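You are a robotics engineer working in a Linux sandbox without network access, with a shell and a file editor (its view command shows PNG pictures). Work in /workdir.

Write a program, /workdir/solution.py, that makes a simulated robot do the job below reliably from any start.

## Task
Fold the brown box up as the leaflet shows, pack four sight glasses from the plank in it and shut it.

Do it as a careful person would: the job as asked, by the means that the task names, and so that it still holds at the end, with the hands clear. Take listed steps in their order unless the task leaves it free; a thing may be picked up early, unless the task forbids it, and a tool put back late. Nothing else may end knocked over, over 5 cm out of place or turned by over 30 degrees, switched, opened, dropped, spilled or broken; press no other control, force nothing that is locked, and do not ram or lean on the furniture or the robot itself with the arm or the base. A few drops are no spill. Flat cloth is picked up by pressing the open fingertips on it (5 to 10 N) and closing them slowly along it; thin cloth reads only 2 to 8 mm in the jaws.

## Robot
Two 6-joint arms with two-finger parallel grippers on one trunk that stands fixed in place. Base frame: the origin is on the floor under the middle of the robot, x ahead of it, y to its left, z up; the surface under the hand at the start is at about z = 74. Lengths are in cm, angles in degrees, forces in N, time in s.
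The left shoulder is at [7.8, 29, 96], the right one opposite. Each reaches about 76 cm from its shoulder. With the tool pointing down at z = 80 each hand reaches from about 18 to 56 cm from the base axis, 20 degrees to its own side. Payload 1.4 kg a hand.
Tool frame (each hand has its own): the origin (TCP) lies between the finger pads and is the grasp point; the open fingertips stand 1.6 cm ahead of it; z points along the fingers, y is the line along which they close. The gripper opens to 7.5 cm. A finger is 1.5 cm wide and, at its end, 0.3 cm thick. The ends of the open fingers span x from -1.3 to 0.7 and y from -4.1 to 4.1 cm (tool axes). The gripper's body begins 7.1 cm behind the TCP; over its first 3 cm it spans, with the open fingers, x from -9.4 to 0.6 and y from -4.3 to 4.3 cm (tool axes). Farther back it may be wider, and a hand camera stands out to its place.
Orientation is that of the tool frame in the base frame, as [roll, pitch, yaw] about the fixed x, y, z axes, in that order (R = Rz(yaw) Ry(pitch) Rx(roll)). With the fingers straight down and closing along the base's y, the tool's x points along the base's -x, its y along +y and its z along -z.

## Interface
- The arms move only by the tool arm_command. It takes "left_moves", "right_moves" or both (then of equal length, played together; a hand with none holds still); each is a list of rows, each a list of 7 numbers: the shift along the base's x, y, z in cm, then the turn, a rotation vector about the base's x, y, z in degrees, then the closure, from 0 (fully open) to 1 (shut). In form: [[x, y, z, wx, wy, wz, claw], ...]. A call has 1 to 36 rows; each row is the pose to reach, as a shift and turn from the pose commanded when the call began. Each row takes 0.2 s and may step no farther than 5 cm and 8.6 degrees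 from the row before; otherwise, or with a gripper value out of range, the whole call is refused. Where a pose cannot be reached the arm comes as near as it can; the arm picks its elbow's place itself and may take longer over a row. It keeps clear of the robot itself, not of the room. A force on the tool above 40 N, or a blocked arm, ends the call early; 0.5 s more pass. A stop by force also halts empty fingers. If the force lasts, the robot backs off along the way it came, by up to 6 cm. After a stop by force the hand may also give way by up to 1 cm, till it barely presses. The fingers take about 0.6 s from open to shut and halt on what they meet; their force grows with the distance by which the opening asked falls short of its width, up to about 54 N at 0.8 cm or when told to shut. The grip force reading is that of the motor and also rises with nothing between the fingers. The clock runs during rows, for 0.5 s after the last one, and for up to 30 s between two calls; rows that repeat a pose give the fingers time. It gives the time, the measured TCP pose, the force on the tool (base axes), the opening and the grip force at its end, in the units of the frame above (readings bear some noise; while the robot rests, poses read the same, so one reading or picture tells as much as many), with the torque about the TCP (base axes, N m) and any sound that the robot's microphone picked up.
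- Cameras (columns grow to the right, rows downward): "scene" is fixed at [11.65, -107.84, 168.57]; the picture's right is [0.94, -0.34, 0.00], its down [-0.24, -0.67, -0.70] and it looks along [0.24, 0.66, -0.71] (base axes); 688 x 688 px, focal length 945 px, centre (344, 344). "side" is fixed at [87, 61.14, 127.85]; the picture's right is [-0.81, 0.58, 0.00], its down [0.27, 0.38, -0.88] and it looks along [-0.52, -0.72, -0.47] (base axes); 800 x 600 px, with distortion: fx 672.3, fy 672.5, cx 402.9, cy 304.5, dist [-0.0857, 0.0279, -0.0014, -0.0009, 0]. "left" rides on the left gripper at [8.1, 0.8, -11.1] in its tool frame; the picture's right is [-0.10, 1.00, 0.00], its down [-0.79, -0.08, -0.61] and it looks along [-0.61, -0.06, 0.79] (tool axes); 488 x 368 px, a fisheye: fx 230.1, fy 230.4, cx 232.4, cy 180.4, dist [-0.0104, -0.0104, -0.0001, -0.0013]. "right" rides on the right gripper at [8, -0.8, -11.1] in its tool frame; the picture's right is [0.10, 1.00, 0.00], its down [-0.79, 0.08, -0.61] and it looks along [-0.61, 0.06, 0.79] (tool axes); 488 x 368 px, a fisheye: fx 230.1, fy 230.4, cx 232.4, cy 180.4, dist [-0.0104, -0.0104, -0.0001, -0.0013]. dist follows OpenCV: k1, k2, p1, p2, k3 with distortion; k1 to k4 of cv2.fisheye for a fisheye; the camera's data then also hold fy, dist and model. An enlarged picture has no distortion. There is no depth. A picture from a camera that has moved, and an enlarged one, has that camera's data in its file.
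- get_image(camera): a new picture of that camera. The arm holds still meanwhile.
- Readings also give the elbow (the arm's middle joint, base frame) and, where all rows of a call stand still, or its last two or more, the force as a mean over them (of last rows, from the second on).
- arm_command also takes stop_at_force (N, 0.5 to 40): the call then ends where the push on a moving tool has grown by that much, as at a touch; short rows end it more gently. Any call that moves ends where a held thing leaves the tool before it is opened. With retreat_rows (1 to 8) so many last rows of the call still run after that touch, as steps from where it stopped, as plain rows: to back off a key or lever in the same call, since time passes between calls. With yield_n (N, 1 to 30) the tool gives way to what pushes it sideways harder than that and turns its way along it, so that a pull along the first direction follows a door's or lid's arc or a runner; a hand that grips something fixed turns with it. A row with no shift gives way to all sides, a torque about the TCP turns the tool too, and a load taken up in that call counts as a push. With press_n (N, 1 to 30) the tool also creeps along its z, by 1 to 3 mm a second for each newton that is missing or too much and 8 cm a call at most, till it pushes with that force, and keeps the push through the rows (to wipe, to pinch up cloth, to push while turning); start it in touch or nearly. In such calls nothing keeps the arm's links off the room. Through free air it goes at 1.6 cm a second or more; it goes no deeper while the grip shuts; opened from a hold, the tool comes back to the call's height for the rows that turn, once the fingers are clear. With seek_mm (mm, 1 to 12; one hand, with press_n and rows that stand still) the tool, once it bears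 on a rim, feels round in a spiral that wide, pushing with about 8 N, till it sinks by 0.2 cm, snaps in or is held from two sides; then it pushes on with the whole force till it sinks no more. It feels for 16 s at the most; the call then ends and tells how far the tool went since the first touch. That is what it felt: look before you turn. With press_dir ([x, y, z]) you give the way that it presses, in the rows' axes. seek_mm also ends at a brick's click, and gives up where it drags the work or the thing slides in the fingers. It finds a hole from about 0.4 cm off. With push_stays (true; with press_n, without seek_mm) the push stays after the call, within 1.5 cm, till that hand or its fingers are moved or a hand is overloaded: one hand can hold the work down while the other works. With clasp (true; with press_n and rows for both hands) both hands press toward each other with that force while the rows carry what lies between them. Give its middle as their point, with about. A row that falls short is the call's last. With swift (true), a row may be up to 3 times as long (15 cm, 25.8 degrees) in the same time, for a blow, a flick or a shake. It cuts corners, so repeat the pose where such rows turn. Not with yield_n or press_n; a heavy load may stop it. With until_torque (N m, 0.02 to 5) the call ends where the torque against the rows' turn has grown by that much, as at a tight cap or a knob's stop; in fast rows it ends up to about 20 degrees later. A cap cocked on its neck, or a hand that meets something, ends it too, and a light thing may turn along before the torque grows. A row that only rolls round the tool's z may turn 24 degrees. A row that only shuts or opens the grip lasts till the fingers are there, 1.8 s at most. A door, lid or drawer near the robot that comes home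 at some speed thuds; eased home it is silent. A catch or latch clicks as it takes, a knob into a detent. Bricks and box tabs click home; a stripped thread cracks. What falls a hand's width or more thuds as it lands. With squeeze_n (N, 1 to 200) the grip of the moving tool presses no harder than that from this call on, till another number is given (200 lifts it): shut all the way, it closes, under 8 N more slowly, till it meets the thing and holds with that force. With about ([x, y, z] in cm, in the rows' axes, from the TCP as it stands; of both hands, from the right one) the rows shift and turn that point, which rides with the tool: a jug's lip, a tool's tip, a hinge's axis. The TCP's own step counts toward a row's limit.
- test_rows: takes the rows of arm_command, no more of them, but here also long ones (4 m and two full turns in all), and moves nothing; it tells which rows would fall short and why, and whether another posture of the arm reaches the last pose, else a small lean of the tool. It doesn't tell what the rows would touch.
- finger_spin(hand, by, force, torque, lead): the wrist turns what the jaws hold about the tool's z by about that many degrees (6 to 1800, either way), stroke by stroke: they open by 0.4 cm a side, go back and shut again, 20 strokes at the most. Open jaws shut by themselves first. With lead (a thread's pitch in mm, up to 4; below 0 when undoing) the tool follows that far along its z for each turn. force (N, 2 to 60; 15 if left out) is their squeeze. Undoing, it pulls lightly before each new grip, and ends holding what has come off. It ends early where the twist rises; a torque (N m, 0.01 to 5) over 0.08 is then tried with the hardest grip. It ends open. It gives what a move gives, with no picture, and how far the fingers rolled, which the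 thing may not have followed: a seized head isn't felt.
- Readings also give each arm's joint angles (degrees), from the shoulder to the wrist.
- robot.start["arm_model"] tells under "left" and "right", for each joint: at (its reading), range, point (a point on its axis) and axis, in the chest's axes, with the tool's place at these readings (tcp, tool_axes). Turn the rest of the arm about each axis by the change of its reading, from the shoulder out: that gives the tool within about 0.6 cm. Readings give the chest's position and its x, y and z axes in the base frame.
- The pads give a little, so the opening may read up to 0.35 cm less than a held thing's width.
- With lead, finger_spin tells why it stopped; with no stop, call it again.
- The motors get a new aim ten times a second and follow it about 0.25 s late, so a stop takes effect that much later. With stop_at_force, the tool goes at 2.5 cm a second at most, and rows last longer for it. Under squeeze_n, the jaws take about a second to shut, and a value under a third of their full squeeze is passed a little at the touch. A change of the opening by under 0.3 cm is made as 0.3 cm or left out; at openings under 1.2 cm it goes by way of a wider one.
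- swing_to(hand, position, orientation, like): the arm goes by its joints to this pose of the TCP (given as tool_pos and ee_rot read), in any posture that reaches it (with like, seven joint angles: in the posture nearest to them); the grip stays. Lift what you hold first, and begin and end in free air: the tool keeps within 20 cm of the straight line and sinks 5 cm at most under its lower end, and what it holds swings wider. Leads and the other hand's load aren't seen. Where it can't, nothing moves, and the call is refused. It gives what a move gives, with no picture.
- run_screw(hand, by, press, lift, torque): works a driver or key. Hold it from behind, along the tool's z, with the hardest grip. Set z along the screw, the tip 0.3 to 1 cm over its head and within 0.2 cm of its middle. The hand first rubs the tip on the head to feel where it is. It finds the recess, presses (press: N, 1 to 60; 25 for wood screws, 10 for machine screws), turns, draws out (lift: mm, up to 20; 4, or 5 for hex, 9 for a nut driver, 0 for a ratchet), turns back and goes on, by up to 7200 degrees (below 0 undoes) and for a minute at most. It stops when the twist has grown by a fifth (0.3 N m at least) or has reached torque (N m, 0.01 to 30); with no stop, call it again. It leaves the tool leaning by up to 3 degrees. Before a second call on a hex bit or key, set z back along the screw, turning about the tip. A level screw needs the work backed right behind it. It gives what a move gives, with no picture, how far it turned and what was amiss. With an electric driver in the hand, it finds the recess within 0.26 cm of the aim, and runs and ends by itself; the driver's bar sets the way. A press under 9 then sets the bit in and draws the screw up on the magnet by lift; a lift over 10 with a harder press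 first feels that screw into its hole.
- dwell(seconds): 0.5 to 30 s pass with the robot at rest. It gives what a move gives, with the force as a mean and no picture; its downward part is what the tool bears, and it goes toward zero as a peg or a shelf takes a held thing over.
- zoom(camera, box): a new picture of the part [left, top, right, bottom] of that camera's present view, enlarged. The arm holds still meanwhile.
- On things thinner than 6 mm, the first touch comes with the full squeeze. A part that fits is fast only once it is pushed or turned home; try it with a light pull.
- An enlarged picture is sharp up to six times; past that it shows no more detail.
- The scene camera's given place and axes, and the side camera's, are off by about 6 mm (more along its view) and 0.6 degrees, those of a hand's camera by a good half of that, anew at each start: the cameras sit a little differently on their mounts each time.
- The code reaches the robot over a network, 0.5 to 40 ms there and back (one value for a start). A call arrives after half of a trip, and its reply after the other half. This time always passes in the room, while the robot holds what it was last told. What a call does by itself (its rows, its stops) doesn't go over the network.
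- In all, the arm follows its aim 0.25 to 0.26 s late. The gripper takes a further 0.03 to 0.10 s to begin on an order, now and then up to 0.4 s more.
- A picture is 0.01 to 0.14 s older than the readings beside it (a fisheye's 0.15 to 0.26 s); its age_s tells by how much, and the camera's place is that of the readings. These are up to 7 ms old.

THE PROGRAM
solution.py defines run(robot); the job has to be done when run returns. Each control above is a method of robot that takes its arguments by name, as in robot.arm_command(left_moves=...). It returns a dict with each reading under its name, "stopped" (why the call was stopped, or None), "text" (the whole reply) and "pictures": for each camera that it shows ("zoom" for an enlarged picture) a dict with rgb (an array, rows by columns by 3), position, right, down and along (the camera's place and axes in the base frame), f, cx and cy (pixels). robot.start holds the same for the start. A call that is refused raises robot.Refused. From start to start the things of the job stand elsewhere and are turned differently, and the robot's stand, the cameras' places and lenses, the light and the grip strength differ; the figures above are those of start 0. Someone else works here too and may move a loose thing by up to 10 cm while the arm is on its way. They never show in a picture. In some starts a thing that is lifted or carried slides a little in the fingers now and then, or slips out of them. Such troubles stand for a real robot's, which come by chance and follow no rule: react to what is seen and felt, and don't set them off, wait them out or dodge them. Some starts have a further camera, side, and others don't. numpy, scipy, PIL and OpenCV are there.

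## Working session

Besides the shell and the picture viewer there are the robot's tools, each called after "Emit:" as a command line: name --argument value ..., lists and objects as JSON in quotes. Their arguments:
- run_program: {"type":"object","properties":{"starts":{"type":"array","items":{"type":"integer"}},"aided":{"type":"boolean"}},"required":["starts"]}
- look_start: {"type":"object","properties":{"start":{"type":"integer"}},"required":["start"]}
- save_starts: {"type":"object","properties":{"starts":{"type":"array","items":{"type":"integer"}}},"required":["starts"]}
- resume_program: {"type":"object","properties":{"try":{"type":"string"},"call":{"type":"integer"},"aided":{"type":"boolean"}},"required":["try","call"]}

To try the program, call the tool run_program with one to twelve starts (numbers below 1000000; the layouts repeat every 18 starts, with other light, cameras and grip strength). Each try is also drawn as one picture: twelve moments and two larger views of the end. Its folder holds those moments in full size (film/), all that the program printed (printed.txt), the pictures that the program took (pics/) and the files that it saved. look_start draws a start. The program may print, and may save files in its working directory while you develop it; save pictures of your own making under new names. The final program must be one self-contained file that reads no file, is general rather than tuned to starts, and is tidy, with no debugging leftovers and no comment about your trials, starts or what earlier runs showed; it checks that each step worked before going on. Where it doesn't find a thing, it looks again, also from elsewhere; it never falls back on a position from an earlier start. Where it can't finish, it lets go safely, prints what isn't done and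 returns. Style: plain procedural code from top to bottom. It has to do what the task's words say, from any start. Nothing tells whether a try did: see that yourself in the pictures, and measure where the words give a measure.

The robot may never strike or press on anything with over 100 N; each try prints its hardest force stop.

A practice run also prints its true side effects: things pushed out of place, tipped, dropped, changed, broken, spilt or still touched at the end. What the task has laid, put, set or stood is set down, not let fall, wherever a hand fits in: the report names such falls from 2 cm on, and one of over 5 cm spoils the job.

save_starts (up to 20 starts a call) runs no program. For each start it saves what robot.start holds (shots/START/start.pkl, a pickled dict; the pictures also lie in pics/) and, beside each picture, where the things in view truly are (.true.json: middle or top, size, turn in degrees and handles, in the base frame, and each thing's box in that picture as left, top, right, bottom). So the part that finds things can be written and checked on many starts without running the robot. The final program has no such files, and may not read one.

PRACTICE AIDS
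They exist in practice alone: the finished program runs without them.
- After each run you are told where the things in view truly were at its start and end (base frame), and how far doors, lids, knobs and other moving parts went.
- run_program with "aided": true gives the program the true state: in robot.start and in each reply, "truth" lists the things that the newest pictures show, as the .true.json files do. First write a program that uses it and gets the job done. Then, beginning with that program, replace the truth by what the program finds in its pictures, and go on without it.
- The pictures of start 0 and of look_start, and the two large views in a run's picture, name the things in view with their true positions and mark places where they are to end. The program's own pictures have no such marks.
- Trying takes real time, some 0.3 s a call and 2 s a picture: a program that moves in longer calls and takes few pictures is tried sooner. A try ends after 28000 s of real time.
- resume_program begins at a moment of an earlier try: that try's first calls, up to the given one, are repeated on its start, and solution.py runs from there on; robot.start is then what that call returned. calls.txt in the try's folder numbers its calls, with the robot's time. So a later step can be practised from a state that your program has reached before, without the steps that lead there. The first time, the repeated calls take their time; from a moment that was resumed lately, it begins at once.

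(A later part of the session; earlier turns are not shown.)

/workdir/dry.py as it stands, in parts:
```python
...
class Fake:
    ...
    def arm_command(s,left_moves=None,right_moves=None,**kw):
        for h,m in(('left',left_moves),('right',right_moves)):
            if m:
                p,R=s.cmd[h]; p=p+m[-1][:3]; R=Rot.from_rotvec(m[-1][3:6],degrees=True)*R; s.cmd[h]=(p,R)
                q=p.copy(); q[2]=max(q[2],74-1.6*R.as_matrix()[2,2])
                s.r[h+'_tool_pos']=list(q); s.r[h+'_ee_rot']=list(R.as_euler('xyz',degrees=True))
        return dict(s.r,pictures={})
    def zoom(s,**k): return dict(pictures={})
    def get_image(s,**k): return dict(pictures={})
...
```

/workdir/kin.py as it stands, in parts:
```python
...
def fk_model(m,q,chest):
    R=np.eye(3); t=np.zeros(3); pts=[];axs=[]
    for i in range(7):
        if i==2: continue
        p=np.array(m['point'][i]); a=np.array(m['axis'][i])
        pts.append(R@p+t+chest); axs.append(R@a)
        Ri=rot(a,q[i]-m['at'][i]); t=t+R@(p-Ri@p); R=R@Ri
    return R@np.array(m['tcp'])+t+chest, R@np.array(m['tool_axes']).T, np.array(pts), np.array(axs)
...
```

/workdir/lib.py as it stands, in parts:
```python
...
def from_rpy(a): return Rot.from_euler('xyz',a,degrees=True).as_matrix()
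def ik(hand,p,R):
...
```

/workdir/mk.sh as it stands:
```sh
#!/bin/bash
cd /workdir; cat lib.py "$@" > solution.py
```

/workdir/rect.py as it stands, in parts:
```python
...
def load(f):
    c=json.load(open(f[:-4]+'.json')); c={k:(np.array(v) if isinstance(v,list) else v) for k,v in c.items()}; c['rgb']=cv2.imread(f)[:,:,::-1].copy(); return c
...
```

```bash
cd /workdir; ls; cat lib.py; cat e1.py; cat dry.py
```

```text
dry.py
e1.py
e2.py
fitcoll.py
kin.py
lib.py
log.pkl
mk.sh
mont.py
pics
rect.py
runs
shots
solution.py
start0
view
import numpy as np, cv2, pickle, time
from scipy.spatial.transform import Rotation as Rot
np.set_printoptions(precision=2,suppress=True,linewidth=170)
TABLE=74.0
UP=np.array([0,0,1.])
class S: pass
def unit(v):
    v=np.asarray(v,float); return v/np.linalg.norm(v)
def rot(axis,deg): return Rot.from_rotvec(unit(axis)*np.radians(deg)).as_matrix()
def rotvec(R): return np.degrees(Rot.from_matrix(R).as_rotvec())
def from_rpy(a): return Rot.from_euler('xyz',a,degrees=True).as_matrix()
def ik(hand,p,R):
    s=1 if hand=='left' else -1
    W=np.asarray(p)-16.63*R[:,2]-4.4*R[:,0]
    d=W[:2]-[6,30*s]; a=np.degrees(np.arctan2(d[1],d[0]))
    M=rot([0,0,1],-a)@R@np.diag([-1,1,-1])
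    pit,rol,yw=Rot.from_matrix(M).as_euler('YXZ',degrees=True)
    r=np.hypot(*d)-2+7.4*np.sin(np.radians(pit)); z=W[2]-96+7.4*np.cos(np.radians(pit))
    L1,L2=26.4,np.hypot(24.5,6); D=np.hypot(r,z)
    c=(D*D-L1*L1-L2*L2)/(2*L1*L2)
    if abs(c)>1: return None
    b=np.arccos(c)
    q2=np.degrees(np.arctan2(r,z)-np.arctan2(L2*np.sin(b),L1+L2*np.cos(b)))
    q3=np.degrees(b+np.arctan2(6,24.5))
    return np.array([-s*a,q2,0,q3,pit-q2-q3+180,90+s*rol,s*yw])
LO=np.array([-148,-88,-1,2,-88,2,-118.]); HI=np.array([173,118,1,175,88,178,118.])
def margin(h,tip,R):
    q=ik(h,np.asarray(tip)-1.6*R[:,2],R)
    if q is None: return -99
    pts=np.asarray(tip)+(np.array([[8.1,0,-12.7],[-4.4,0,-14],[-4.4,0,-20],[-9.4,0,-9.5]])@R.T)
    d=np.linalg.norm(np.maximum(np.abs(pts-[4.1,0,82.3])-[12.2,43,2.6],0),axis=1)-[2.5,4,5,2.5]
    return min(np.delete(np.minimum(q-LO,HI-q),2).min(),(q[3]-13.8-10)/3,d.min())
CAPS=[(0,[-.2,0,1.2],[-1.2,0,-5],.5),(0,[-.5,0,-6],[-9.5,0,-6],1.2),(0,[1,3.9,-8.7],[-9.5,4.2,-7.3],.6),(0,[1,-3.9,-8.7],[-9.5,-4.2,-7.3],.6),
(0,[-4.4,0,-10],[-4.4,0,-16.6],2.9),(0,[-2,0,-11.2],[9,0,-12],1.),(1,[0,0,0],[.5,0,-7.9],3.3),(1,[2.6,0,-5],[7.2,0,-7.1],3.3),(2,[-24.5,0,.5],[.5,0,0],4.1),(3,[0,0,0],[0,0,-26],4.5)]
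CP=np.array([np.linspace(c[1],c[2],9) for c in CAPS]); CF=[c[0] for c in CAPS]; CR=np.repeat([c[3] for c in CAPS],9)
def balls(h,tip,R):
    p=tip-1.6*R[:,2]; q=ik(h,p,R); s=1 if h=='left' else -1
    if q is None: return None
    Z=rot(UP,-s*q[0]); sh=np.array([6,30*s,96.])+Z@[2,0,0]
    A=Z@rot([0,1,0],q[1]); el=sh+A@[0,0,26.4]; Bm=Z@rot([0,1,0],q[1]+q[3]-90); j4=el+Bm@[24.5,0,6]
    fr=[(p,R),(j4,Z@rot([0,1,0],q[1]+q[3]+q[4]-180)),(j4,Bm),(el,A)]
    return np.vstack([fr[f][0]+c@fr[f][1].T for f,c in zip(CF,CP)])
def gap(l,r):
    a,b=balls('left',*l[:2]),balls('right',*r[:2])
    if a is None or b is None: return 99
    return (np.linalg.norm(a[:,None]-b[None],axis=2)-CR[:,None]-CR[None]).min()
def tool(cam_az,lean_az=0,lean=0):
    """fingers down, camera side toward azimuth cam_az, then the tips swung toward lean_az by lean"""
    R=rot(UP,cam_az)@np.diag([1.,-1,-1])
    return rot(rot(UP,lean_az)@[0,-1,0],lean)@R
def init(robot):
    S.robot=robot; S.r=robot.start; S.cmd={}; S.claw={}
    for h in ('left','right'):
        S.cmd[h]=meas(h); S.claw[h]=0. if S.r[h+'_opening']>7.2 else 1-S.r[h+'_opening']/7.5
    S.log=[]; S.T={}; upd(robot.start)
def upd(r):
    for t in r.get('truth') or []: S.T[t['name'].replace('brown box ','')]=t
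def meas(h):
    R=from_rpy(S.r[h+'_ee_rot']); return np.array(S.r[h+'_tool_pos'])+1.6*R[:,2],R
def rows_for(h,ways,step,turn):
    """ways: list of (tip, R, claw[,n]); None keeps"""
    p,R=S.cmd[h]; c=S.claw[h]; out=[]
    for w in ways:
        p1=p if w[0] is None else np.asarray(w[0],float); R1=R if len(w)<2 or w[1] is None else w[1]; c1=c if len(w)<3 or w[2] is None else w[2]
        rv=Rot.from_matrix(R1@R.T).as_rotvec()
        n=max(1,int(np.ceil(max(np.linalg.norm(p1-p)/step,np.degrees(np.linalg.norm(rv))/turn)-1e-6)))
        if len(w)>3: n=max(n,w[3])
        for k in range(1,n+1): out.append((p+(p1-p)*k/n,Rot.from_rotvec(rv*k/n).as_matrix()@R,c+(c1-c)*k/n))
        p,R,c=p1,R1,c1
    return out
def move(left=None,right=None,step=4.,turn=8.,**kw):
    seq={h:rows_for(h,w,step,turn) for h,w in (('left',left),('right',right)) if w}
    n=max(len(v) for v in seq.values())
    for h in seq: seq[h]+= [seq[h][-1]]*(n-len(seq[h]))
    for h in seq:
        m=[margin(h,p,R) for p,R,c in seq[h]]
        if min(m)<0: print('UNREACH',h,np.argmin(m),len(m),round(min(m),1))
    m=[gap(*[seq[h][i] if h in seq else S.cmd[h] for h in ('left','right')]) for i in range(n)]
    if min(m)<0.7: print('UNREACH gap',np.argmin(m),n,round(min(m),1))
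    for i in range(0,n,36):
        a={}
        for h in seq:
            p0,R0=S.cmd[h]
            a[h+'_moves']=[[*map(float,(p-1.6*R[:,2])-(p0-1.6*R0[:,2])),*map(float,rotvec(R@R0.T)),float(np.clip(c,0,1))] for p,R,c in seq[h][i:i+36]]
        S.r=S.robot.arm_command(**a,**kw)
        for h in seq:
            p,R,c=seq[h][i:i+36][-1]; S.cmd[h]=(p,R); S.claw[h]=c
        S.log.append(({h:S.cmd[h] for h in S.cmd},{k:v for k,v in S.r.items() if k not in ('text','pictures')},kw)); pickle.dump(S.log,open('log.pkl','wb'))
        if 'press_n' in kw:
            for h in seq: S.cmd[h]=(S.cmd[h][0]+np.array(kw.get('press_dir',S.cmd[h][1][:,2]))*((meas(h)[0]-S.cmd[h][0])@np.array(kw.get('press_dir',S.cmd[h][1][:,2]))),S.cmd[h][1])
        if S.r['stopped']:
            print('STOP',S.r['stopped'][:60])
            for h in seq: S.cmd[h]=meas(h)
            break
    extra=[k for k in S.r if not k.startswith(('left_','right_','chest')) and k not in ('stopped','text','time','pictures','truth') and 'allow a turn' not in k and 'so far' not in k]
    if extra: print('   note',{k:S.r[k] for k in extra})
    if any('reach' in k for k in extra): raise RuntimeError('reach')
    return S.r
def box_truth():
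    t=S.T['brown box']; S.c=np.array([*t['centre'][:2],TABLE]); S.psi=(t['yaw']%360)-180
    if 'wall top' in S.T and abs(S.T['front wall']['now'])<3:
        d=np.array(S.T['wall top']['pivot'])-S.c; a=np.degrees(np.arctan2(d[1],d[0]))-90
        if abs(a-S.psi)<1: S.psi=(a+S.psi)/2
    S.B=rot(UP,S.psi)
def P(u,v,z): return S.c+S.B@[u,v,z]
def Tl(cam_az,lean_az=0,lean=0): return S.B@tool(cam_az,lean_az,lean)
def show(tag,h):
    p,R=meas(h); pc,Rc=S.cmd[h]
    f=lambda v,n:' '.join(f'{x:.{n}f}' for x in v)
    print(f'{tag} {h[0]}',f(S.B.T@(p-S.c),2),'| err',f(S.B.T@(p-pc),1),'| F',f(S.B.T@S.r[h+'_contact_force'],0),'|',S.r[h+'_opening'] or '')
def proj(p,X):
    d=np.asarray(X)-p['position']; z=d@p['along']
    return np.array([p['cx']+p['f']*(d@p['right'])/z,p['cy']+p['f']*(d@p['down'])/z])
def snap(tag,X=None,half=20,cam='scene'):
    if X is None: X=P(0,0,3)
    p=S.robot.start['pictures'][cam] if cam in S.robot.start['pictures'] else S.pics[cam]; c=proj(p,X); s=half*p['f']/np.linalg.norm(np.asarray(X)-p['position'])
    H,W=p['rgb'].shape[:2]
    r=S.robot.zoom(camera=cam,box=[int(v) for v in [max(0,c[0]-s),max(0,c[1]-s),min(W,c[0]+s),min(H,c[1]+s)]])
    upd(r); report(tag,r); return r
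def report(tag,r):
    o=[]
    for t in r.get('truth') or []:
        n=t['name'].replace('brown box ','')
        if 'now' in t and abs(t['now'])>0.5: o.append(f"{n.replace('right','near').replace('left','far')} {t['now']:.0f}")
        if n=='brown box': o.append(f"box {t['centre'][0]} {t['centre'][1]} {t['yaw']%360-180:.0f}"+(f" tilt {t['tilt']}" if t['tilt'] else ''))
    print('==',tag,'; '.join(o))
def loc(h): return S.B.T@(meas(h)[0]-S.c)
def mv(h,ways,**kw): return move(**{h:ways},**kw)
def pol(a,r): return r*np.cos(np.radians(a)),r*np.sin(np.radians(a))
DN=[0,0,-1.]
def F(h): return S.B.T@S.r[h+'_contact_force']
def touch(h,force=5,dz=0.2,n=12):
    for i in range(n):
        z=meas(h)[0][2]
        mv(h,[(S.cmd[h][0]-dz*UP,)])
        if F(h)[2]>force: return loc(h)[2]
    print('no touch'); return loc(h)[2]
def cmdloc(h): return S.B.T@(S.cmd[h][0]-S.c)
def hold(h,want,n=5):
    for i in range(n):
        z=S.cmd[h][1][:,2]; d=np.array(S.r[h+'_contact_force'])-S.B@want
        ax=z*(d@z); mv(h,[(S.cmd[h][0]+ax/40+(d-ax)/7,)],step=.5)
def fing(R,claw,side,p):
    """tip centre that puts the inner corner of finger `side` (+-1 along tool y) at p"""
    return p-R[:,1]*side*3.75*(1-claw)
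def floc(h,side): 
    p,R=meas(h); return S.B.T@(p+R[:,1]*side*S.r[h+'_opening']/2-S.c)
def run(robot):
    init(robot); box_truth()
    move(right=[(P(-10,-10,12),Tl(260,90,15),1),(P(-10,-6,3),),(P(-10,-6,1),)],left=[(P(-10,15,12),Tl(180),1)])
    hold('right',[0,0,15],4); show('hold','right')
    h='left'; u=-10.3
    R=Tl(180,270,8)
    Q=lambda v,z: P(u,v,z)
    mv(h,[(Q(14.8,2.5),R,1),(Q(14.8,0.8),)],step=1)
    z0=touch(h)
    mv(h,[(Q(12.8,z0),)],step=0.2,press_n=3,press_dir=DN)
    v0=loc(h)[1]
    mv(h,[(Q(v0-1.5,z0+1),),(Q(v0-2.5,z0+3.5),),(Q(v0-3.5,z0+4.3),)],step=.2); snap('up',P(-10,10,1),7)
    mv(h,[(Q(15,3),None,1)],step=1); snap('rel',P(-10,10,1),7)
    for v,z,t in ((10.5,2.5,0),(9,2.5,0),(9,2.5,25),(7,2.5,0),(5.5,1.8,0),(4.5,0.6,0),(4.5,0.6,25)):
        mv(h,[(Q(15,.5),Tl(180,270,15)),(Q(13.3,.4),),(Q(11.5,1.5),),(Q(max(v,8),2.5),),(Q(v,z),)],step=.7)
        if t: robot.dwell(seconds=t)
        snap(('over',t),P(-10,10,1),7)
        mv(h,[(Q(max(v,8),2.7),),(Q(15,2.5),)],step=1); snap('rel',P(-10,10,1),7)
    robot.dwell(seconds=25)
    snap('rel25',P(-10,10,1),7)
import sys,pickle,json,glob,runpy,numpy as np,io,contextlib
from scipy.spatial.transform import Rotation as Rot
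class Fake:
    class Refused(Exception): pass
    def __init__(s,n):
        s.start=pickle.load(open(f'/workdir/shots/{n}/start.pkl','rb'))
        s.truth=[t for f in glob.glob(f'/workdir/shots/{n}/pics/*.true.json') for t in json.load(open(f))['things']]
        s.start['truth']=s.truth; s.r={k:v for k,v in s.start.items() if k not in('pictures','truth','arm_model')}
        s.cmd={h:(np.array(s.r[h+'_tool_pos']),Rot.from_euler('xyz',s.r[h+'_ee_rot'],degrees=True)) for h in('left','right')}
    def arm_command(s,left_moves=None,right_moves=None,**kw):
        for h,m in(('left',left_moves),('right',right_moves)):
            if m:
                p,R=s.cmd[h]; p=p+m[-1][:3]; R=Rot.from_rotvec(m[-1][3:6],degrees=True)*R; s.cmd[h]=(p,R)
                q=p.copy(); q[2]=max(q[2],74-1.6*R.as_matrix()[2,2])
                s.r[h+'_tool_pos']=list(q); s.r[h+'_ee_rot']=list(R.as_euler('xyz',degrees=True))
        return dict(s.r,pictures={})
    def zoom(s,**k): return dict(pictures={})
    def get_image(s,**k): return dict(pictures={})
    def dwell(s,**k): return dict(s.r,pictures={})
for n in sys.argv[1:]:
    o=io.StringIO()
    with contextlib.redirect_stdout(o): runpy.run_path('/workdir/solution.py')['run'](Fake(int(n)))
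    L=o.getvalue().splitlines()
    print(n,[(l,L[i+1][:14] if i+1<len(L) else '') for i,l in enumerate(L) if 'UNREACH' in l][:6])
```

View /workdir/start0/pics/000_scene.png

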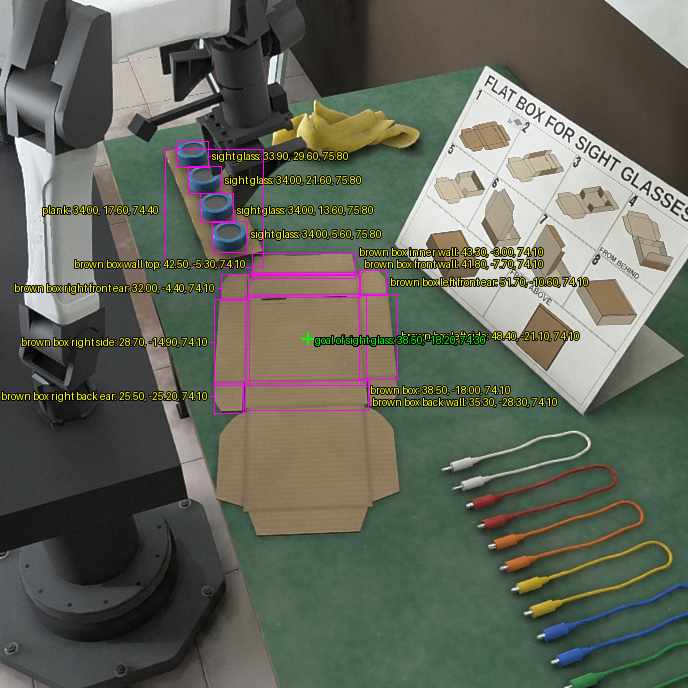

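```bash
cd /workdir; cat kin.py | head -60; ls runs; python3 - <<'E'
import pickle
L=pickle.load(open('runs/021_start15/log.pkl','rb'))
print(len(L)); print({k:v for k,v in L[5][1].items() if k!='truth'})
s=pickle.load(open('shots/15/start.pkl','rb'))
import pprint; pprint.pprint(s['arm_model']['right'],width=200,compact=True)
E
```

```text
import numpy as np, pickle
from scipy.spatial.transform import Rotation as Rot
def rot(axis,deg):
    a=np.asarray(axis,float); a=a/np.linalg.norm(a)
    return Rot.from_rotvec(a*np.radians(deg)).as_matrix()
def fk_model(m,q,chest):
    R=np.eye(3); t=np.zeros(3); pts=[];axs=[]
    for i in range(7):
        if i==2: continue
        p=np.array(m['point'][i]); a=np.array(m['axis'][i])
        pts.append(R@p+t+chest); axs.append(R@a)
        Ri=rot(a,q[i]-m['at'][i]); t=t+R@(p-Ri@p); R=R@Ri
    return R@np.array(m['tcp'])+t+chest, R@np.array(m['tool_axes']).T, np.array(pts), np.array(axs)
if __name__=='__main__':
    np.set_printoptions(precision=3,suppress=True)
    for n in (0,4,15):
        s=pickle.load(open(f'shots/{n}/start.pkl','rb'))
        for h in ('left','right'):
            p,R,P,A=fk_model(s['arm_model'][h],[0,0,0,90,90,90,0],np.array(s['chest position']))
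            print(n,h,p,R.ravel()); 
            if n==0: print(np.hstack([P,A]))
            else: print(P.ravel())

def ik(hand,p,R):
    s=1 if hand=='left' else -1
    W=np.asarray(p)-16.63*R[:,2]-4.4*R[:,0]
    d=W[:2]-[6,30*s]; a=np.degrees(np.arctan2(d[1],d[0]))
    M=rot([0,0,1],-a)@R@np.diag([-1,1,-1])
    pit,rol,yw=Rot.from_matrix(M).as_euler('YXZ',degrees=True)
    r=np.hypot(*d)-2+7.4*np.sin(np.radians(pit)); z=W[2]-96+7.4*np.cos(np.radians(pit))
    L1,L2=26.4,np.hypot(24.5,6); D=np.hypot(r,z)
    c=(D*D-L1*L1-L2*L2)/(2*L1*L2)
    if abs(c)>1: return None
    b=np.arccos(c)
    q2=np.degrees(np.arctan2(r,z)-np.arctan2(L2*np.sin(b),L1+L2*np.cos(b)))
    q3=np.degrees(b+np.arctan2(6,24.5))
    q4=pit-q2-(q3-90)+90
    return np.array([-s*a,q2,0,q3,q4,90+s*rol,s*yw])
002_start4
003_start15
004_start15
005_start15
006_start11
007_start11
008_start15
009_start15
010_start15
011_start15
012_start15
013_start8
014_start15
015_start15
016_start15
017_start15
018_start15
019_start15
020_start15
021_start15
29
{'stopped': None, 'time': 9.8, 'left_tool_pos': [31.79, -2.95, 76.57], 'left_ee_rot': [-172.6, 0.0, -173.6], 'left_contact_force': [-0.4, 0.0, 2.5], 'left_moment': [0.04, 0.01, 0.04], 'left_opening': 0.0, 'left_finger_force': 38.0, 'left_joint angles': [45.4, 45.6, 0.0, 91.9, 36.6, 85.5, 52.1], 'left_elbow': [20.7, 15.1, 114.5], 'right_tool_pos': [34.37, -25.11, 75.69], 'right_ee_rot': [176.8, 14.8, -94.9], 'right_contact_force': [0.8, 1.2, 15.8], 'right_moment': [-0.07, 0.03, -0.01], 'right_opening': 0.0, 'right_finger_force': 37.8, 'right_joint angles': [9.3, 26.0, 0.0, 128.2, 25.2, 74.8, -76.2], 'right_elbow': [19.39, -27.81, 119.7], "left joints allow a turn about the tool's z of": [180.0, -60.0], 'chest position': [-0.01, 0.02, 96.01], 'chest axes': [[1.0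, 0.0, 0.0002], [0.0, 1.0, -0.0002], [-0.0002, 0.0002, 1.0]]}
{'at': [29.58, 13.64, 0.0, 82.04, 83.85, 89.54, 28.97],
 'axis': [[0.0, 0.0, 1.0], [-0.4936, 0.8697, 0.0], [0.0, 0.0, 0.0], [-0.4936, 0.8697, 0.0], [-0.4936, 0.8697, 0.0], [-0.8697, -0.4936, -0.0082], [0.0031, 0.0111, -0.9999]],
 'point': [[6.0, -30.0, -4.09], [7.74, -29.01, 0.0], [7.74, -29.01, 0.0], [13.15, -25.94, 25.66], [34.87, -13.61, 29.2], [38.36, -11.63, 21.83], [34.94, -13.54, 18.27]],
 'range': [[-148.0, 173.0], [-88.0, 118.0], [0.0, 0.0], [2.0, 175.0], [-88.0, 88.0], [2.0, 178.0], [-118.0, 118.0]],
 'slides': [False, False, False, False, False, False, False],
 'tcp': [30.58, -13.45, 5.16],
 'tool_axes': [[-0.9999, -0.0106, -0.0033], [-0.0106, 0.9999, 0.011], [0.0031, 0.0111, -0.9999]]}
```

```bash
cd /workdir; cat > fitk.py <<'E'
import pickle,glob,numpy as np,sys
from kin import fk_model
exec(open('lib.py').read())
D=[]
for f in sorted(glob.glob('runs/0*/log.pkl')):
    n=f.split('start')[1].split('/')[0]
    s=pickle.load(open(f'shots/{int(n)%18}/start.pkl','rb'))
    L=pickle.load(open(f,'rb')); dirty={'left':0,'right':0}
    for cmd,r,kw in L:
        if r['stopped'] or 'press_n' in kw: break
        for h in('left','right'):
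            p,R=cmd[h]; qc=ik(h,p-1.6*R[:,2],R)
            Rm=from_rpy(r[h+'_ee_rot']); qm=ik(h,r[h+'_tool_pos'],Rm)
            if qc is None or qm is None: continue
            t,_,Pp,A=fk_model(s['arm_model'][h],r[h+'_joint angles'],np.array(r['chest position']))
            tau=np.array([a@(np.cross((t-pp)/100,r[h+'_contact_force'])+r[h+'_moment']) for pp,a in zip(Pp,A)])
            D.append([*np.delete(qm-qc,2),*tau,int(f[5:8]),h=='left',*np.delete(qm-np.array(r[h+'_joint angles']),2)])
D=np.array(D); print(len(D)); print('ik vs read',D[:,14:].mean(0),D[:,14:].std(0))
for j in range(6):
    A=np.c_[D[:,6+j],np.ones(len(D))]; c=np.linalg.lstsq(A,D[:,j],rcond=None)[0]
    print(j,'k',57.3/c[0],'off',c[1],'res deg',np.std(D[:,j]-A@c),'tau rng',D[:,6+j].min(),D[:,6+j].max())
im=np.full((600,1200,3),255,np.uint8)
for j in range(6):
    x=D[:,6+j];y=D[:,j]; sx=180/np.abs(x).max(); sy=140/np.abs(y).max()
    cx,cy=200+400*(j%3),150+300*(j//3)
    cv2.line(im,(cx-190,cy),(cx+190,cy),(200,200,200));cv2.line(im,(cx,cy-145),(cx,cy+145),(200,200,200))
    cv2.putText(im,f'j{j+1} tau {np.abs(x).max():.1f} dq {np.abs(y).max():.1f}',(cx-190,cy-130),0,.5,(0,0,0))
    for a,b,l in zip(x,y,D[:,13]): cv2.circle(im,(int(cx+a*sx),int(cy-b*sy)),2,(0,0,255) if l else (255,0,0),-1)
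cv2.imwrite('view/a.png',im)
E
python3 fitk.py
```

```text
170
ik vs read [-0.   -0.    0.02 -0.01  0.01  0.01] [0.04 0.05 0.06 0.06 0.05 0.04]
0 k 260.63937627857433 off -0.04394977338919568 res deg 1.1796046959715398 tau rng -0.4575789295084278 2.1925437168743165
1 k 748.1632481074685 off -0.5206389185892297 res deg 1.7650524192168313 tau rng -14.010514650822829 1.0643333515792082
2 k 230.0934585406911 off 0.26712919107253863 res deg 1.195485166372489 tau rng -8.257338378821371 1.357818079685985
3 k 15.954965010515304 off -0.40604970697593373 res deg 1.6290809351671278 tau rng -3.101389166952691 1.006497248069276
4 k 21.071451618915756 off -0.15511692174768607 res deg 0.4657586012280854 tau rng -1.0805189624876026 0.27242869794091795
5 k 11.855756768818974 off -0.0597809009251429 res deg 1.3039322299987042 tau rng -0.1846949056856945 0.6501685928710894
```

View /workdir/view/a.png

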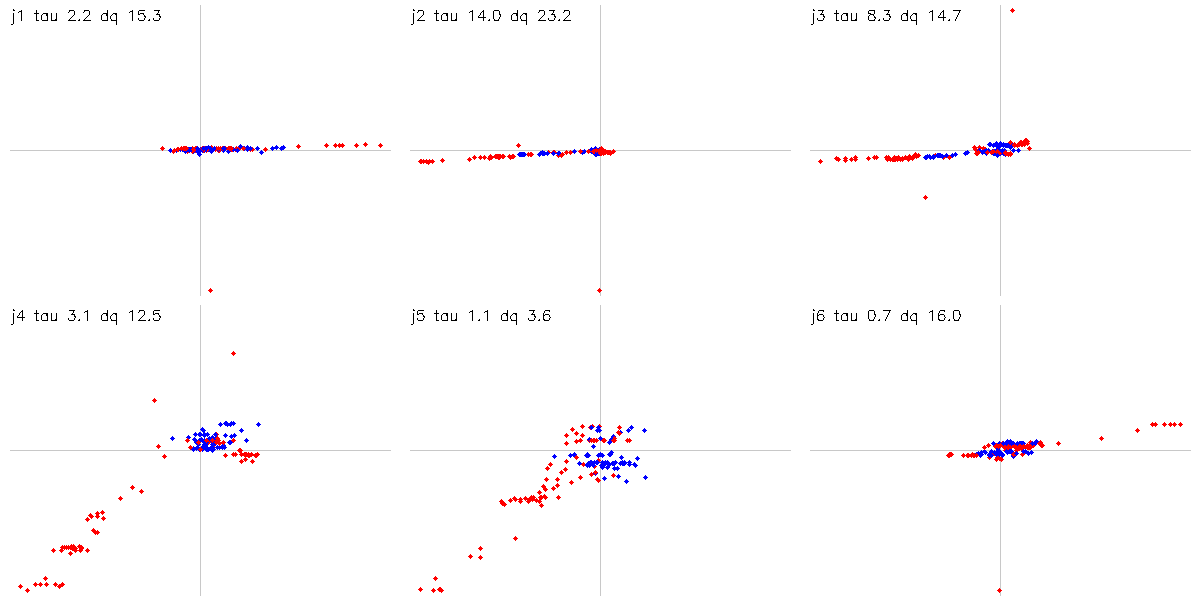

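```bash
cd /workdir; sed -i 's/^D=np.array(D);/D=np.array(D); D=D[np.abs(D[:,:3]).max(1)<3.5];/' fitk.py; python3 fitk.py
```

```text
168
ik vs read [-0.   -0.    0.01 -0.01  0.01  0.01] [0.04 0.05 0.06 0.06 0.05 0.04]
0 k 299.85918890612385 off 0.05268725722927281 res deg 0.1082020729393739 tau rng -0.4575789295084278 2.1925437168743165
1 k 543.7222875494444 off -0.3102146011989923 res deg 0.21197959935280494 tau rng -14.010514650822829 1.0643333515792082
2 k 275.949309162874 off 0.1450015469784336 res deg 0.3260892158691764 tau rng -8.257338378821371 1.357818079685985
3 k 16.02080959467352 off -0.49818355454513996 res deg 1.4279282449506527 tau rng -3.101389166952691 1.006497248069276
4 k 21.061831378944575 off -0.15414612070412492 res deg 0.4683144183926633 tau rng -1.0805189624876026 0.27242869794091795
5 k 12.458100279265135 off 0.04677333939499237 res deg 0.4471920929121161 tau rng -0.1846949056856945 0.6501685928710894
```

View /workdir/view/a.png

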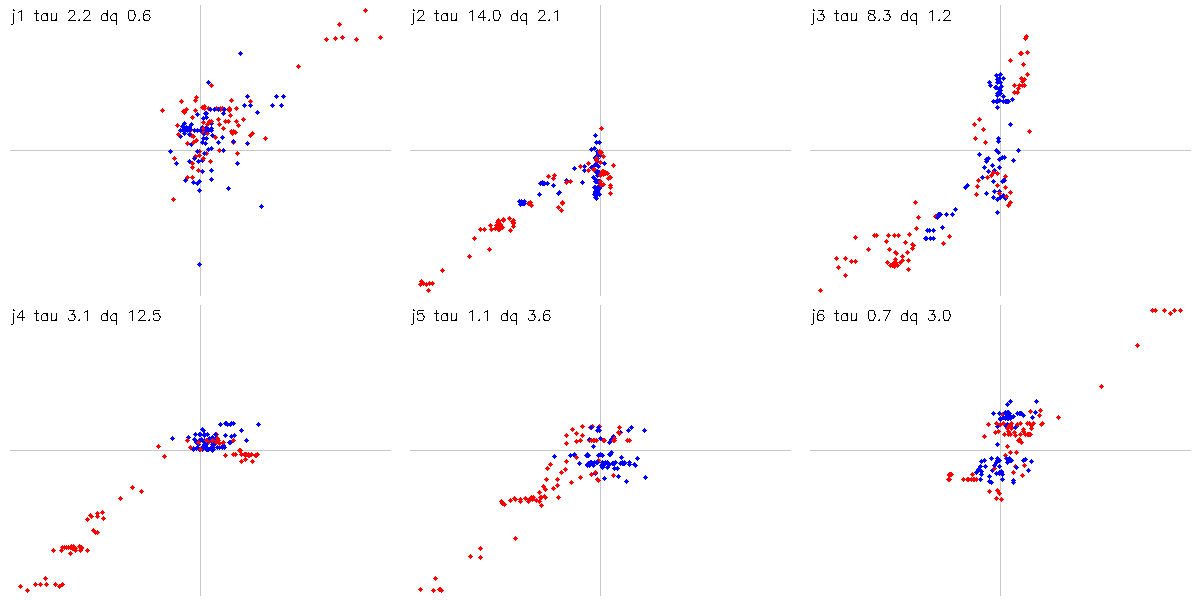

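```bash
cd /workdir; cp lib.py lib_old.py; cat > lib.py <<'E'
import numpy as np, cv2, pickle, time
from scipy.spatial.transform import Rotation as Rot
np.set_printoptions(precision=2,suppress=True,linewidth=170)
TABLE=74.0
UP=np.array([0,0,1.]); EX=np.array([1.,0,0]); EY=np.array([0,1.,0]); Z3=np.zeros(3)
HANDS=('left','right')
class S: pass
def unit(v):
    v=np.asarray(v,float); return v/np.linalg.norm(v)
def rot(axis,deg):
    x,y,z=unit(axis); K=np.array([[0,-z,y],[z,0,-x],[-y,x,0]]); a=np.radians(deg)
    return np.eye(3)+np.sin(a)*K+(1-np.cos(a))*K@K
def rotvec(R): return np.degrees(Rot.from_matrix(R).as_rotvec())
def from_rpy(a): return Rot.from_euler('xyz',a,degrees=True).as_matrix()
def sind(a): return np.sin(np.radians(a))
def cosd(a): return np.cos(np.radians(a))
FLIP=np.diag([-1.,1,-1])
def ik(h,tip,R):
    s=1 if h=='left' else -1
    W=np.asarray(tip)-18.23*R[:,2]-4.4*R[:,0]
    d=W[:2]-[6,30*s]; a=np.degrees(np.arctan2(d[1],d[0]))
    M=rot(UP,-a)@R@FLIP
    pit,rol,yw=np.degrees([np.arctan2(M[0,2],M[2,2]),-np.arcsin(np.clip(M[1,2],-1,1)),np.arctan2(M[1,0],M[1,1])])
    r=np.hypot(*d)-2+7.4*sind(pit); z=W[2]-96+7.4*cosd(pit)
    L1,L2=26.4,np.hypot(24.5,6); c=(r*r+z*z-L1*L1-L2*L2)/(2*L1*L2)
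    if abs(c)>1: return None
    b=np.arccos(c)
    q2=np.degrees(np.arctan2(r,z)-np.arctan2(L2*np.sin(b),L1+L2*np.cos(b)))
    q3=np.degrees(b+np.arctan2(6,24.5))
    return np.array([a,q2,q3,pit-q2-q3+180,rol,yw])
def fk(h,q):
    s=1 if h=='left' else -1
    Z=rot(UP,q[0]); b=np.array([6,30*s,96.]); sh=b+2*Z[:,0]
    A=Z@rot(EY,q[1]); el=sh+26.4*A[:,2]; B=Z@rot(EY,q[1]+q[2]-90); j4=el+B@[24.5,0,6]
    C=Z@rot(EY,q[1]+q[2]+q[3]-180); W=j4-7.4*C[:,2]; M=C@rot(EX,q[4])@rot(UP,q[5]); R=M@FLIP
    return W+18.23*R[:,2]+4.4*R[:,0],R,np.array([b,sh,el,j4,W,W]),np.array([UP,Z[:,1],Z[:,1],Z[:,1],C[:,0],M[:,2]]),(C,B,A)
STIFF=np.array([260,470,330,16,18,13.])
def deflect(h,tip,R,F,at=Z3):
    """command that leaves the tip at its place while force F acts on the tool at tip+R@at"""
    q=ik(h,tip,R)
    if q is None or not np.any(F): return tip,R
    _,_,pts,ax,_=fk(h,q)
    tau=np.sum(ax*np.cross((tip+R@at-pts)/100,F),1)
    return fk(h,q-np.degrees(tau/STIFF))[:2]
LO=np.array([-140,-88,2,-88,-88,-118.]); HI=np.array([140,118,175,88,88,118.])
def margin(h,tip,R):
    q=ik(h,tip,R)
    if q is None: return -99
    pts=np.asarray(tip)+(np.array([[8.1,0,-12.7],[-4.4,0,-14],[-4.4,0,-20],[-9.4,0,-9.5]])@R.T)
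    d=np.linalg.norm(np.maximum(np.abs(pts-[4.1,0,82.3])-[12.2,43,2.6],0),axis=1)-[2.5,4,5,2.5]
    return min(np.minimum(q-LO,HI-q).min(),(q[2]-13.8-10)/3,d.min())
CAPS=[(0,[-.2,0,1.2],[-1.2,0,-5],.5),(0,[-.5,0,-6],[-9.5,0,-6],1.2),(0,[1,3.9,-8.7],[-9.5,4.2,-7.3],.6),(0,[1,-3.9,-8.7],[-9.5,-4.2,-7.3],.6),
(0,[-4.4,0,-10],[-4.4,0,-16.6],2.9),(0,[-2,0,-11.2],[9,0,-12],1.),(1,[0,0,0],[.5,0,-7.9],3.3),(1,[2.6,0,-5],[7.2,0,-7.1],3.3),(2,[-24.5,0,.5],[.5,0,0],4.1),(3,[0,0,0],[0,0,-26],4.5)]
CP=np.array([np.linspace(c[1],c[2],9) for c in CAPS]); CF=[c[0] for c in CAPS]; CR=np.repeat([c[3] for c in CAPS],9)
def balls(h,tip,R):
    q=ik(h,tip,R)
    if q is None: return None
    _,_,pts,_,(C,B,A)=fk(h,q)
    fr=[(tip-1.6*R[:,2],R),(pts[3],C),(pts[3],B),(pts[2],A)]
    return np.vstack([fr[f][0]+c@fr[f][1].T for f,c in zip(CF,CP)])
def gap(l,r):
    a,b=balls('left',*l[:2]),balls('right',*r[:2])
    if a is None or b is None: return 99
    return (np.linalg.norm(a[:,None]-b[None],axis=2)-CR[:,None]-CR[None]).min()
def tool(cam_az,lean_az=0,lean=0):
    """fingers down, camera side toward azimuth cam_az, then the tips swung toward lean_az by lean"""
    R=rot(UP,cam_az)@np.diag([1.,-1,-1])
    return rot(rot(UP,lean_az)@[0,-1,0],lean)@R
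def init(robot):
    S.robot=robot; S.r=robot.start; S.aim={}; S.sent={}
    for h in HANDS:
        S.sent[h]=meas(h); o=S.r[h+'_opening']
        S.aim[h]=dict(p=meas(h)[0],R=meas(h)[1],w=7.5 if o>7.2 else o,F=Z3,at=Z3)
    S.log=[]; S.T={}; upd(robot.start)
def upd(r):
    for t in r.get('truth') or []: S.T[t['name'].replace('brown box ','')]=t
def meas(h):
    R=from_rpy(S.r[h+'_ee_rot']); return np.array(S.r[h+'_tool_pos'])+1.6*R[:,2],R
def W(p=None,R=None,w=None,F=None,at=None,n=None):
    return {k:(np.asarray(v,float) if k!='n' else v) for k,v in dict(p=p,R=R,w=w,F=F,at=at,n=n).items() if v is not None}
def blend(a,b,t):
    o={k:a[k]+(b[k]-a[k])*t for k in ('p','w','F','at')}
    o['R']=Rot.from_rotvec(rotvec(b['R']@a['R'].T)*t,degrees=True).as_matrix()@a['R']
    return o
def rows_for(h,ways,step,turn):
    a=S.aim[h]; out=[]
    for w in ways:
        b={**a,**w}
        ca,cb=[deflect(h,x['p'],x['R'],x['F'],x['at']) for x in (a,b)]
        n=max(w.get('n',1),int(np.ceil(max(np.linalg.norm(cb[0]-ca[0])/step,np.linalg.norm(rotvec(cb[1]@ca[1].T))/turn)-1e-6)))
        out+=[blend(a,b,k/n) for k in range(1,n+1)]; a=out[-1]
    return out
def move(left=None,right=None,step=3.5,turn=7.5,**kw):
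    seq={h:rows_for(h,w,step,turn) for h,w in (('left',left),('right',right)) if w}
    n=max(len(v) for v in seq.values())
    for h in seq: seq[h]+=[seq[h][-1]]*(n-len(seq[h]))
    cmd={h:[deflect(h,x['p'],x['R'],x['F'],x['at']) for x in seq[h]] for h in seq}
    for h in seq:
        m=[margin(h,p,R) for p,R in cmd[h]]
        if min(m)<0: print('UNREACH',h,np.argmin(m),len(m),round(min(m),1))
    m=[gap(*[cmd[h][i] if h in seq else S.sent[h] for h in HANDS]) for i in range(n)]
    if min(m)<0.7: print('UNREACH gap',np.argmin(m),n,round(min(m),1))
    for i in range(0,n,36):
        a={}; j=min(n,i+36)
        for h in seq:
            p0,R0=S.sent[h]
            a[h+'_moves']=[[*map(float,(p-1.6*R[:,2])-(p0-1.6*R0[:,2])),*map(float,rotvec(R@R0.T)),float(np.clip(1-x['w']/7.5,0,1))] for (p,R),x in zip(cmd[h][i:j],seq[h][i:j])]
        S.r=S.robot.arm_command(**a,**kw)
        for h in seq: S.sent[h]=cmd[h][j-1]; S.aim[h]=seq[h][j-1]
        S.log.append((dict(S.sent),{k:v for k,v in S.r.items() if k not in ('text','pictures')},kw)); pickle.dump(S.log,open('log2.pkl','wb'))
        extra=[k for k in S.r if not k.startswith(('left_','right_','chest')) and k not in ('stopped','text','time','pictures','truth') and 'allow a turn' not in k and 'so far' not in k]
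        if extra: print('   note',{k:S.r[k] for k in extra})
        if any('reach' in k for k in extra): raise RuntimeError('reach')
        if S.r['stopped']:
            print('STOP',S.r['stopped'][:70])
            for h in seq: S.sent[h]=meas(h); S.aim[h]={**S.aim[h],'p':meas(h)[0],'R':meas(h)[1],'F':Z3}
            break
    return S.r
def mv(h,ways,**kw): return move(**{h:ways},**kw)
def box_truth():
    t=S.T['brown box']; S.c=np.array([*t['centre'][:2],TABLE]); S.psi=(t['yaw']%360)-180
    if 'wall top' in S.T and abs(S.T['front wall']['now'])<3:
        d=np.array(S.T['wall top']['pivot'])-S.c; a=np.degrees(np.arctan2(d[1],d[0]))-90
        if abs(a-S.psi)<1: S.psi=(a+S.psi)/2
    S.B=rot(UP,S.psi)
def P(u,v,z): return S.c+S.B@[u,v,z]
def V(u,v,z): return S.B@[u,v,z]
def Tl(cam_az,lean_az=0,lean=0): return S.B@tool(cam_az,lean_az,lean)
def fs(v,n=1): return ' '.join(f'{x:.{n}f}' for x in v)
def show(tag,h):
    p,R=meas(h); a=S.aim[h]
    print(f'{tag} {h[0]}',fs(loc(h),2),'|e',fs(S.B.T@(p-a['p'])),'|r',fs(S.B.T@rotvec(R@a['R'].T),0),'|F',fs(F(h),0),'|',S.r[h+'_opening'],S.r[h+'_finger_force'])
def proj(p,X):
    d=np.asarray(X)-p['position']; z=d@p['along']
    return np.array([p['cx']+p['f']*(d@p['right'])/z,p['cy']+p['f']*(d@p['down'])/z])
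def snap(tag,X=None,half=20,cam='scene'):
    if X is None: X=P(0,0,3)
    p=S.robot.start['pictures'][cam] if cam in S.robot.start['pictures'] else S.pics[cam]; c=proj(p,X); s=half*p['f']/np.linalg.norm(np.asarray(X)-p['position'])
    H,Wd=p['rgb'].shape[:2]
    r=S.robot.zoom(camera=cam,box=[int(v) for v in [max(0,c[0]-s),max(0,c[1]-s),min(Wd,c[0]+s),min(H,c[1]+s)]])
    upd(r); report(tag,r); return r
def pic(tag,cam):
    r=S.robot.get_image(camera=cam); upd(r); report(tag,r); return r
SHORT={'right':'N','left':'F','front':'f','back':'b','side':'S','ear':'E','wall':'W','lid':'L','wing':'w','flap':'t','top':'T','inner':'I'}
def report(tag,r):
    o=[]
    for t in r.get('truth') or []:
        n=t['name'].replace('brown box ','')
        if 'now' in t and abs(t['now'])>0.5: o.append(f"{''.join(SHORT.get(x,x) for x in n.split())} {t['now']:.0f}")
        if n=='brown box': o.append(f"box {t['centre'][0]} {t['centre'][1]} {t['yaw']%360-180:.0f}"+(f" tilt {t['tilt']}" if t['tilt'] else ''))
    print('==',tag,'; '.join(o))
def loc(h): return S.B.T@(meas(h)[0]-S.c)
def F(h): return S.B.T@S.r[h+'_contact_force']
def touch(h,force=5,dz=0.2,n=12):
    for i in range(n):
        mv(h,[W(S.aim[h]['p']-dz*UP)])
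        if F(h)[2]>force: return loc(h)[2]
    print('no touch'); return loc(h)[2]
def floc(h,side):
    p,R=meas(h); return S.B.T@(p+R[:,1]*side*S.r[h+'_opening']/2-S.c)
E
cat > e1.py <<'E'
def compass(h,cam,out,v,N,tilts,w1=5.4):
    o=V(cosd(out),sind(out),0); mid=P(0,v,0)+o*10.4
    R0=Tl(cam); side=-np.sign(R0[:,1]@o)
    mv(h,[W(mid+4*UP,R0,7,Z3),W(mid+1*UP)])
    mv(h,[W(mid+.15*UP),W(F=N*UP,n=3)],step=.4); show('down',h)
    z=loc(h)[2]
    mv(h,[W(mid+z*UP,w=w1,n=4),W(n=2)]); show('close',h); snap('c',mid,7)
    inner=mid-o*w1/2+z*UP
    for t,w in tilts:
        R=Tl(cam,out,t)
        mv(h,[W(inner-R[:,1]*side*w/2,R,w,at=[0,side*w/2,0])],turn=1.5); show(t,h); snap(t,mid,7)
    mv(h,[W(w=7.5,F=Z3,n=3),W(S.aim[h]['p']+6*UP)]); snap('rel',mid,7)
def run(robot):
    init(robot); box_truth()
    move(right=[W(P(-10,-4,12),Tl(270))],left=[W([25,25,95],tool(180))])
    compass('right',270,180,0,20,[(3,5.1),(7,4.8),(12,4.5),(20,4.2),(30,4)])
    box_truth()
    mv('right',[W(P(10,0,10),Tl(270))])
    compass('right',270,0,0,20,[(3,5.1),(7,4.8),(12,4.5),(20,4.2),(30,4)])
E
./mk.sh e1.py; python3 dry.py 15
```

```text
15 []
```

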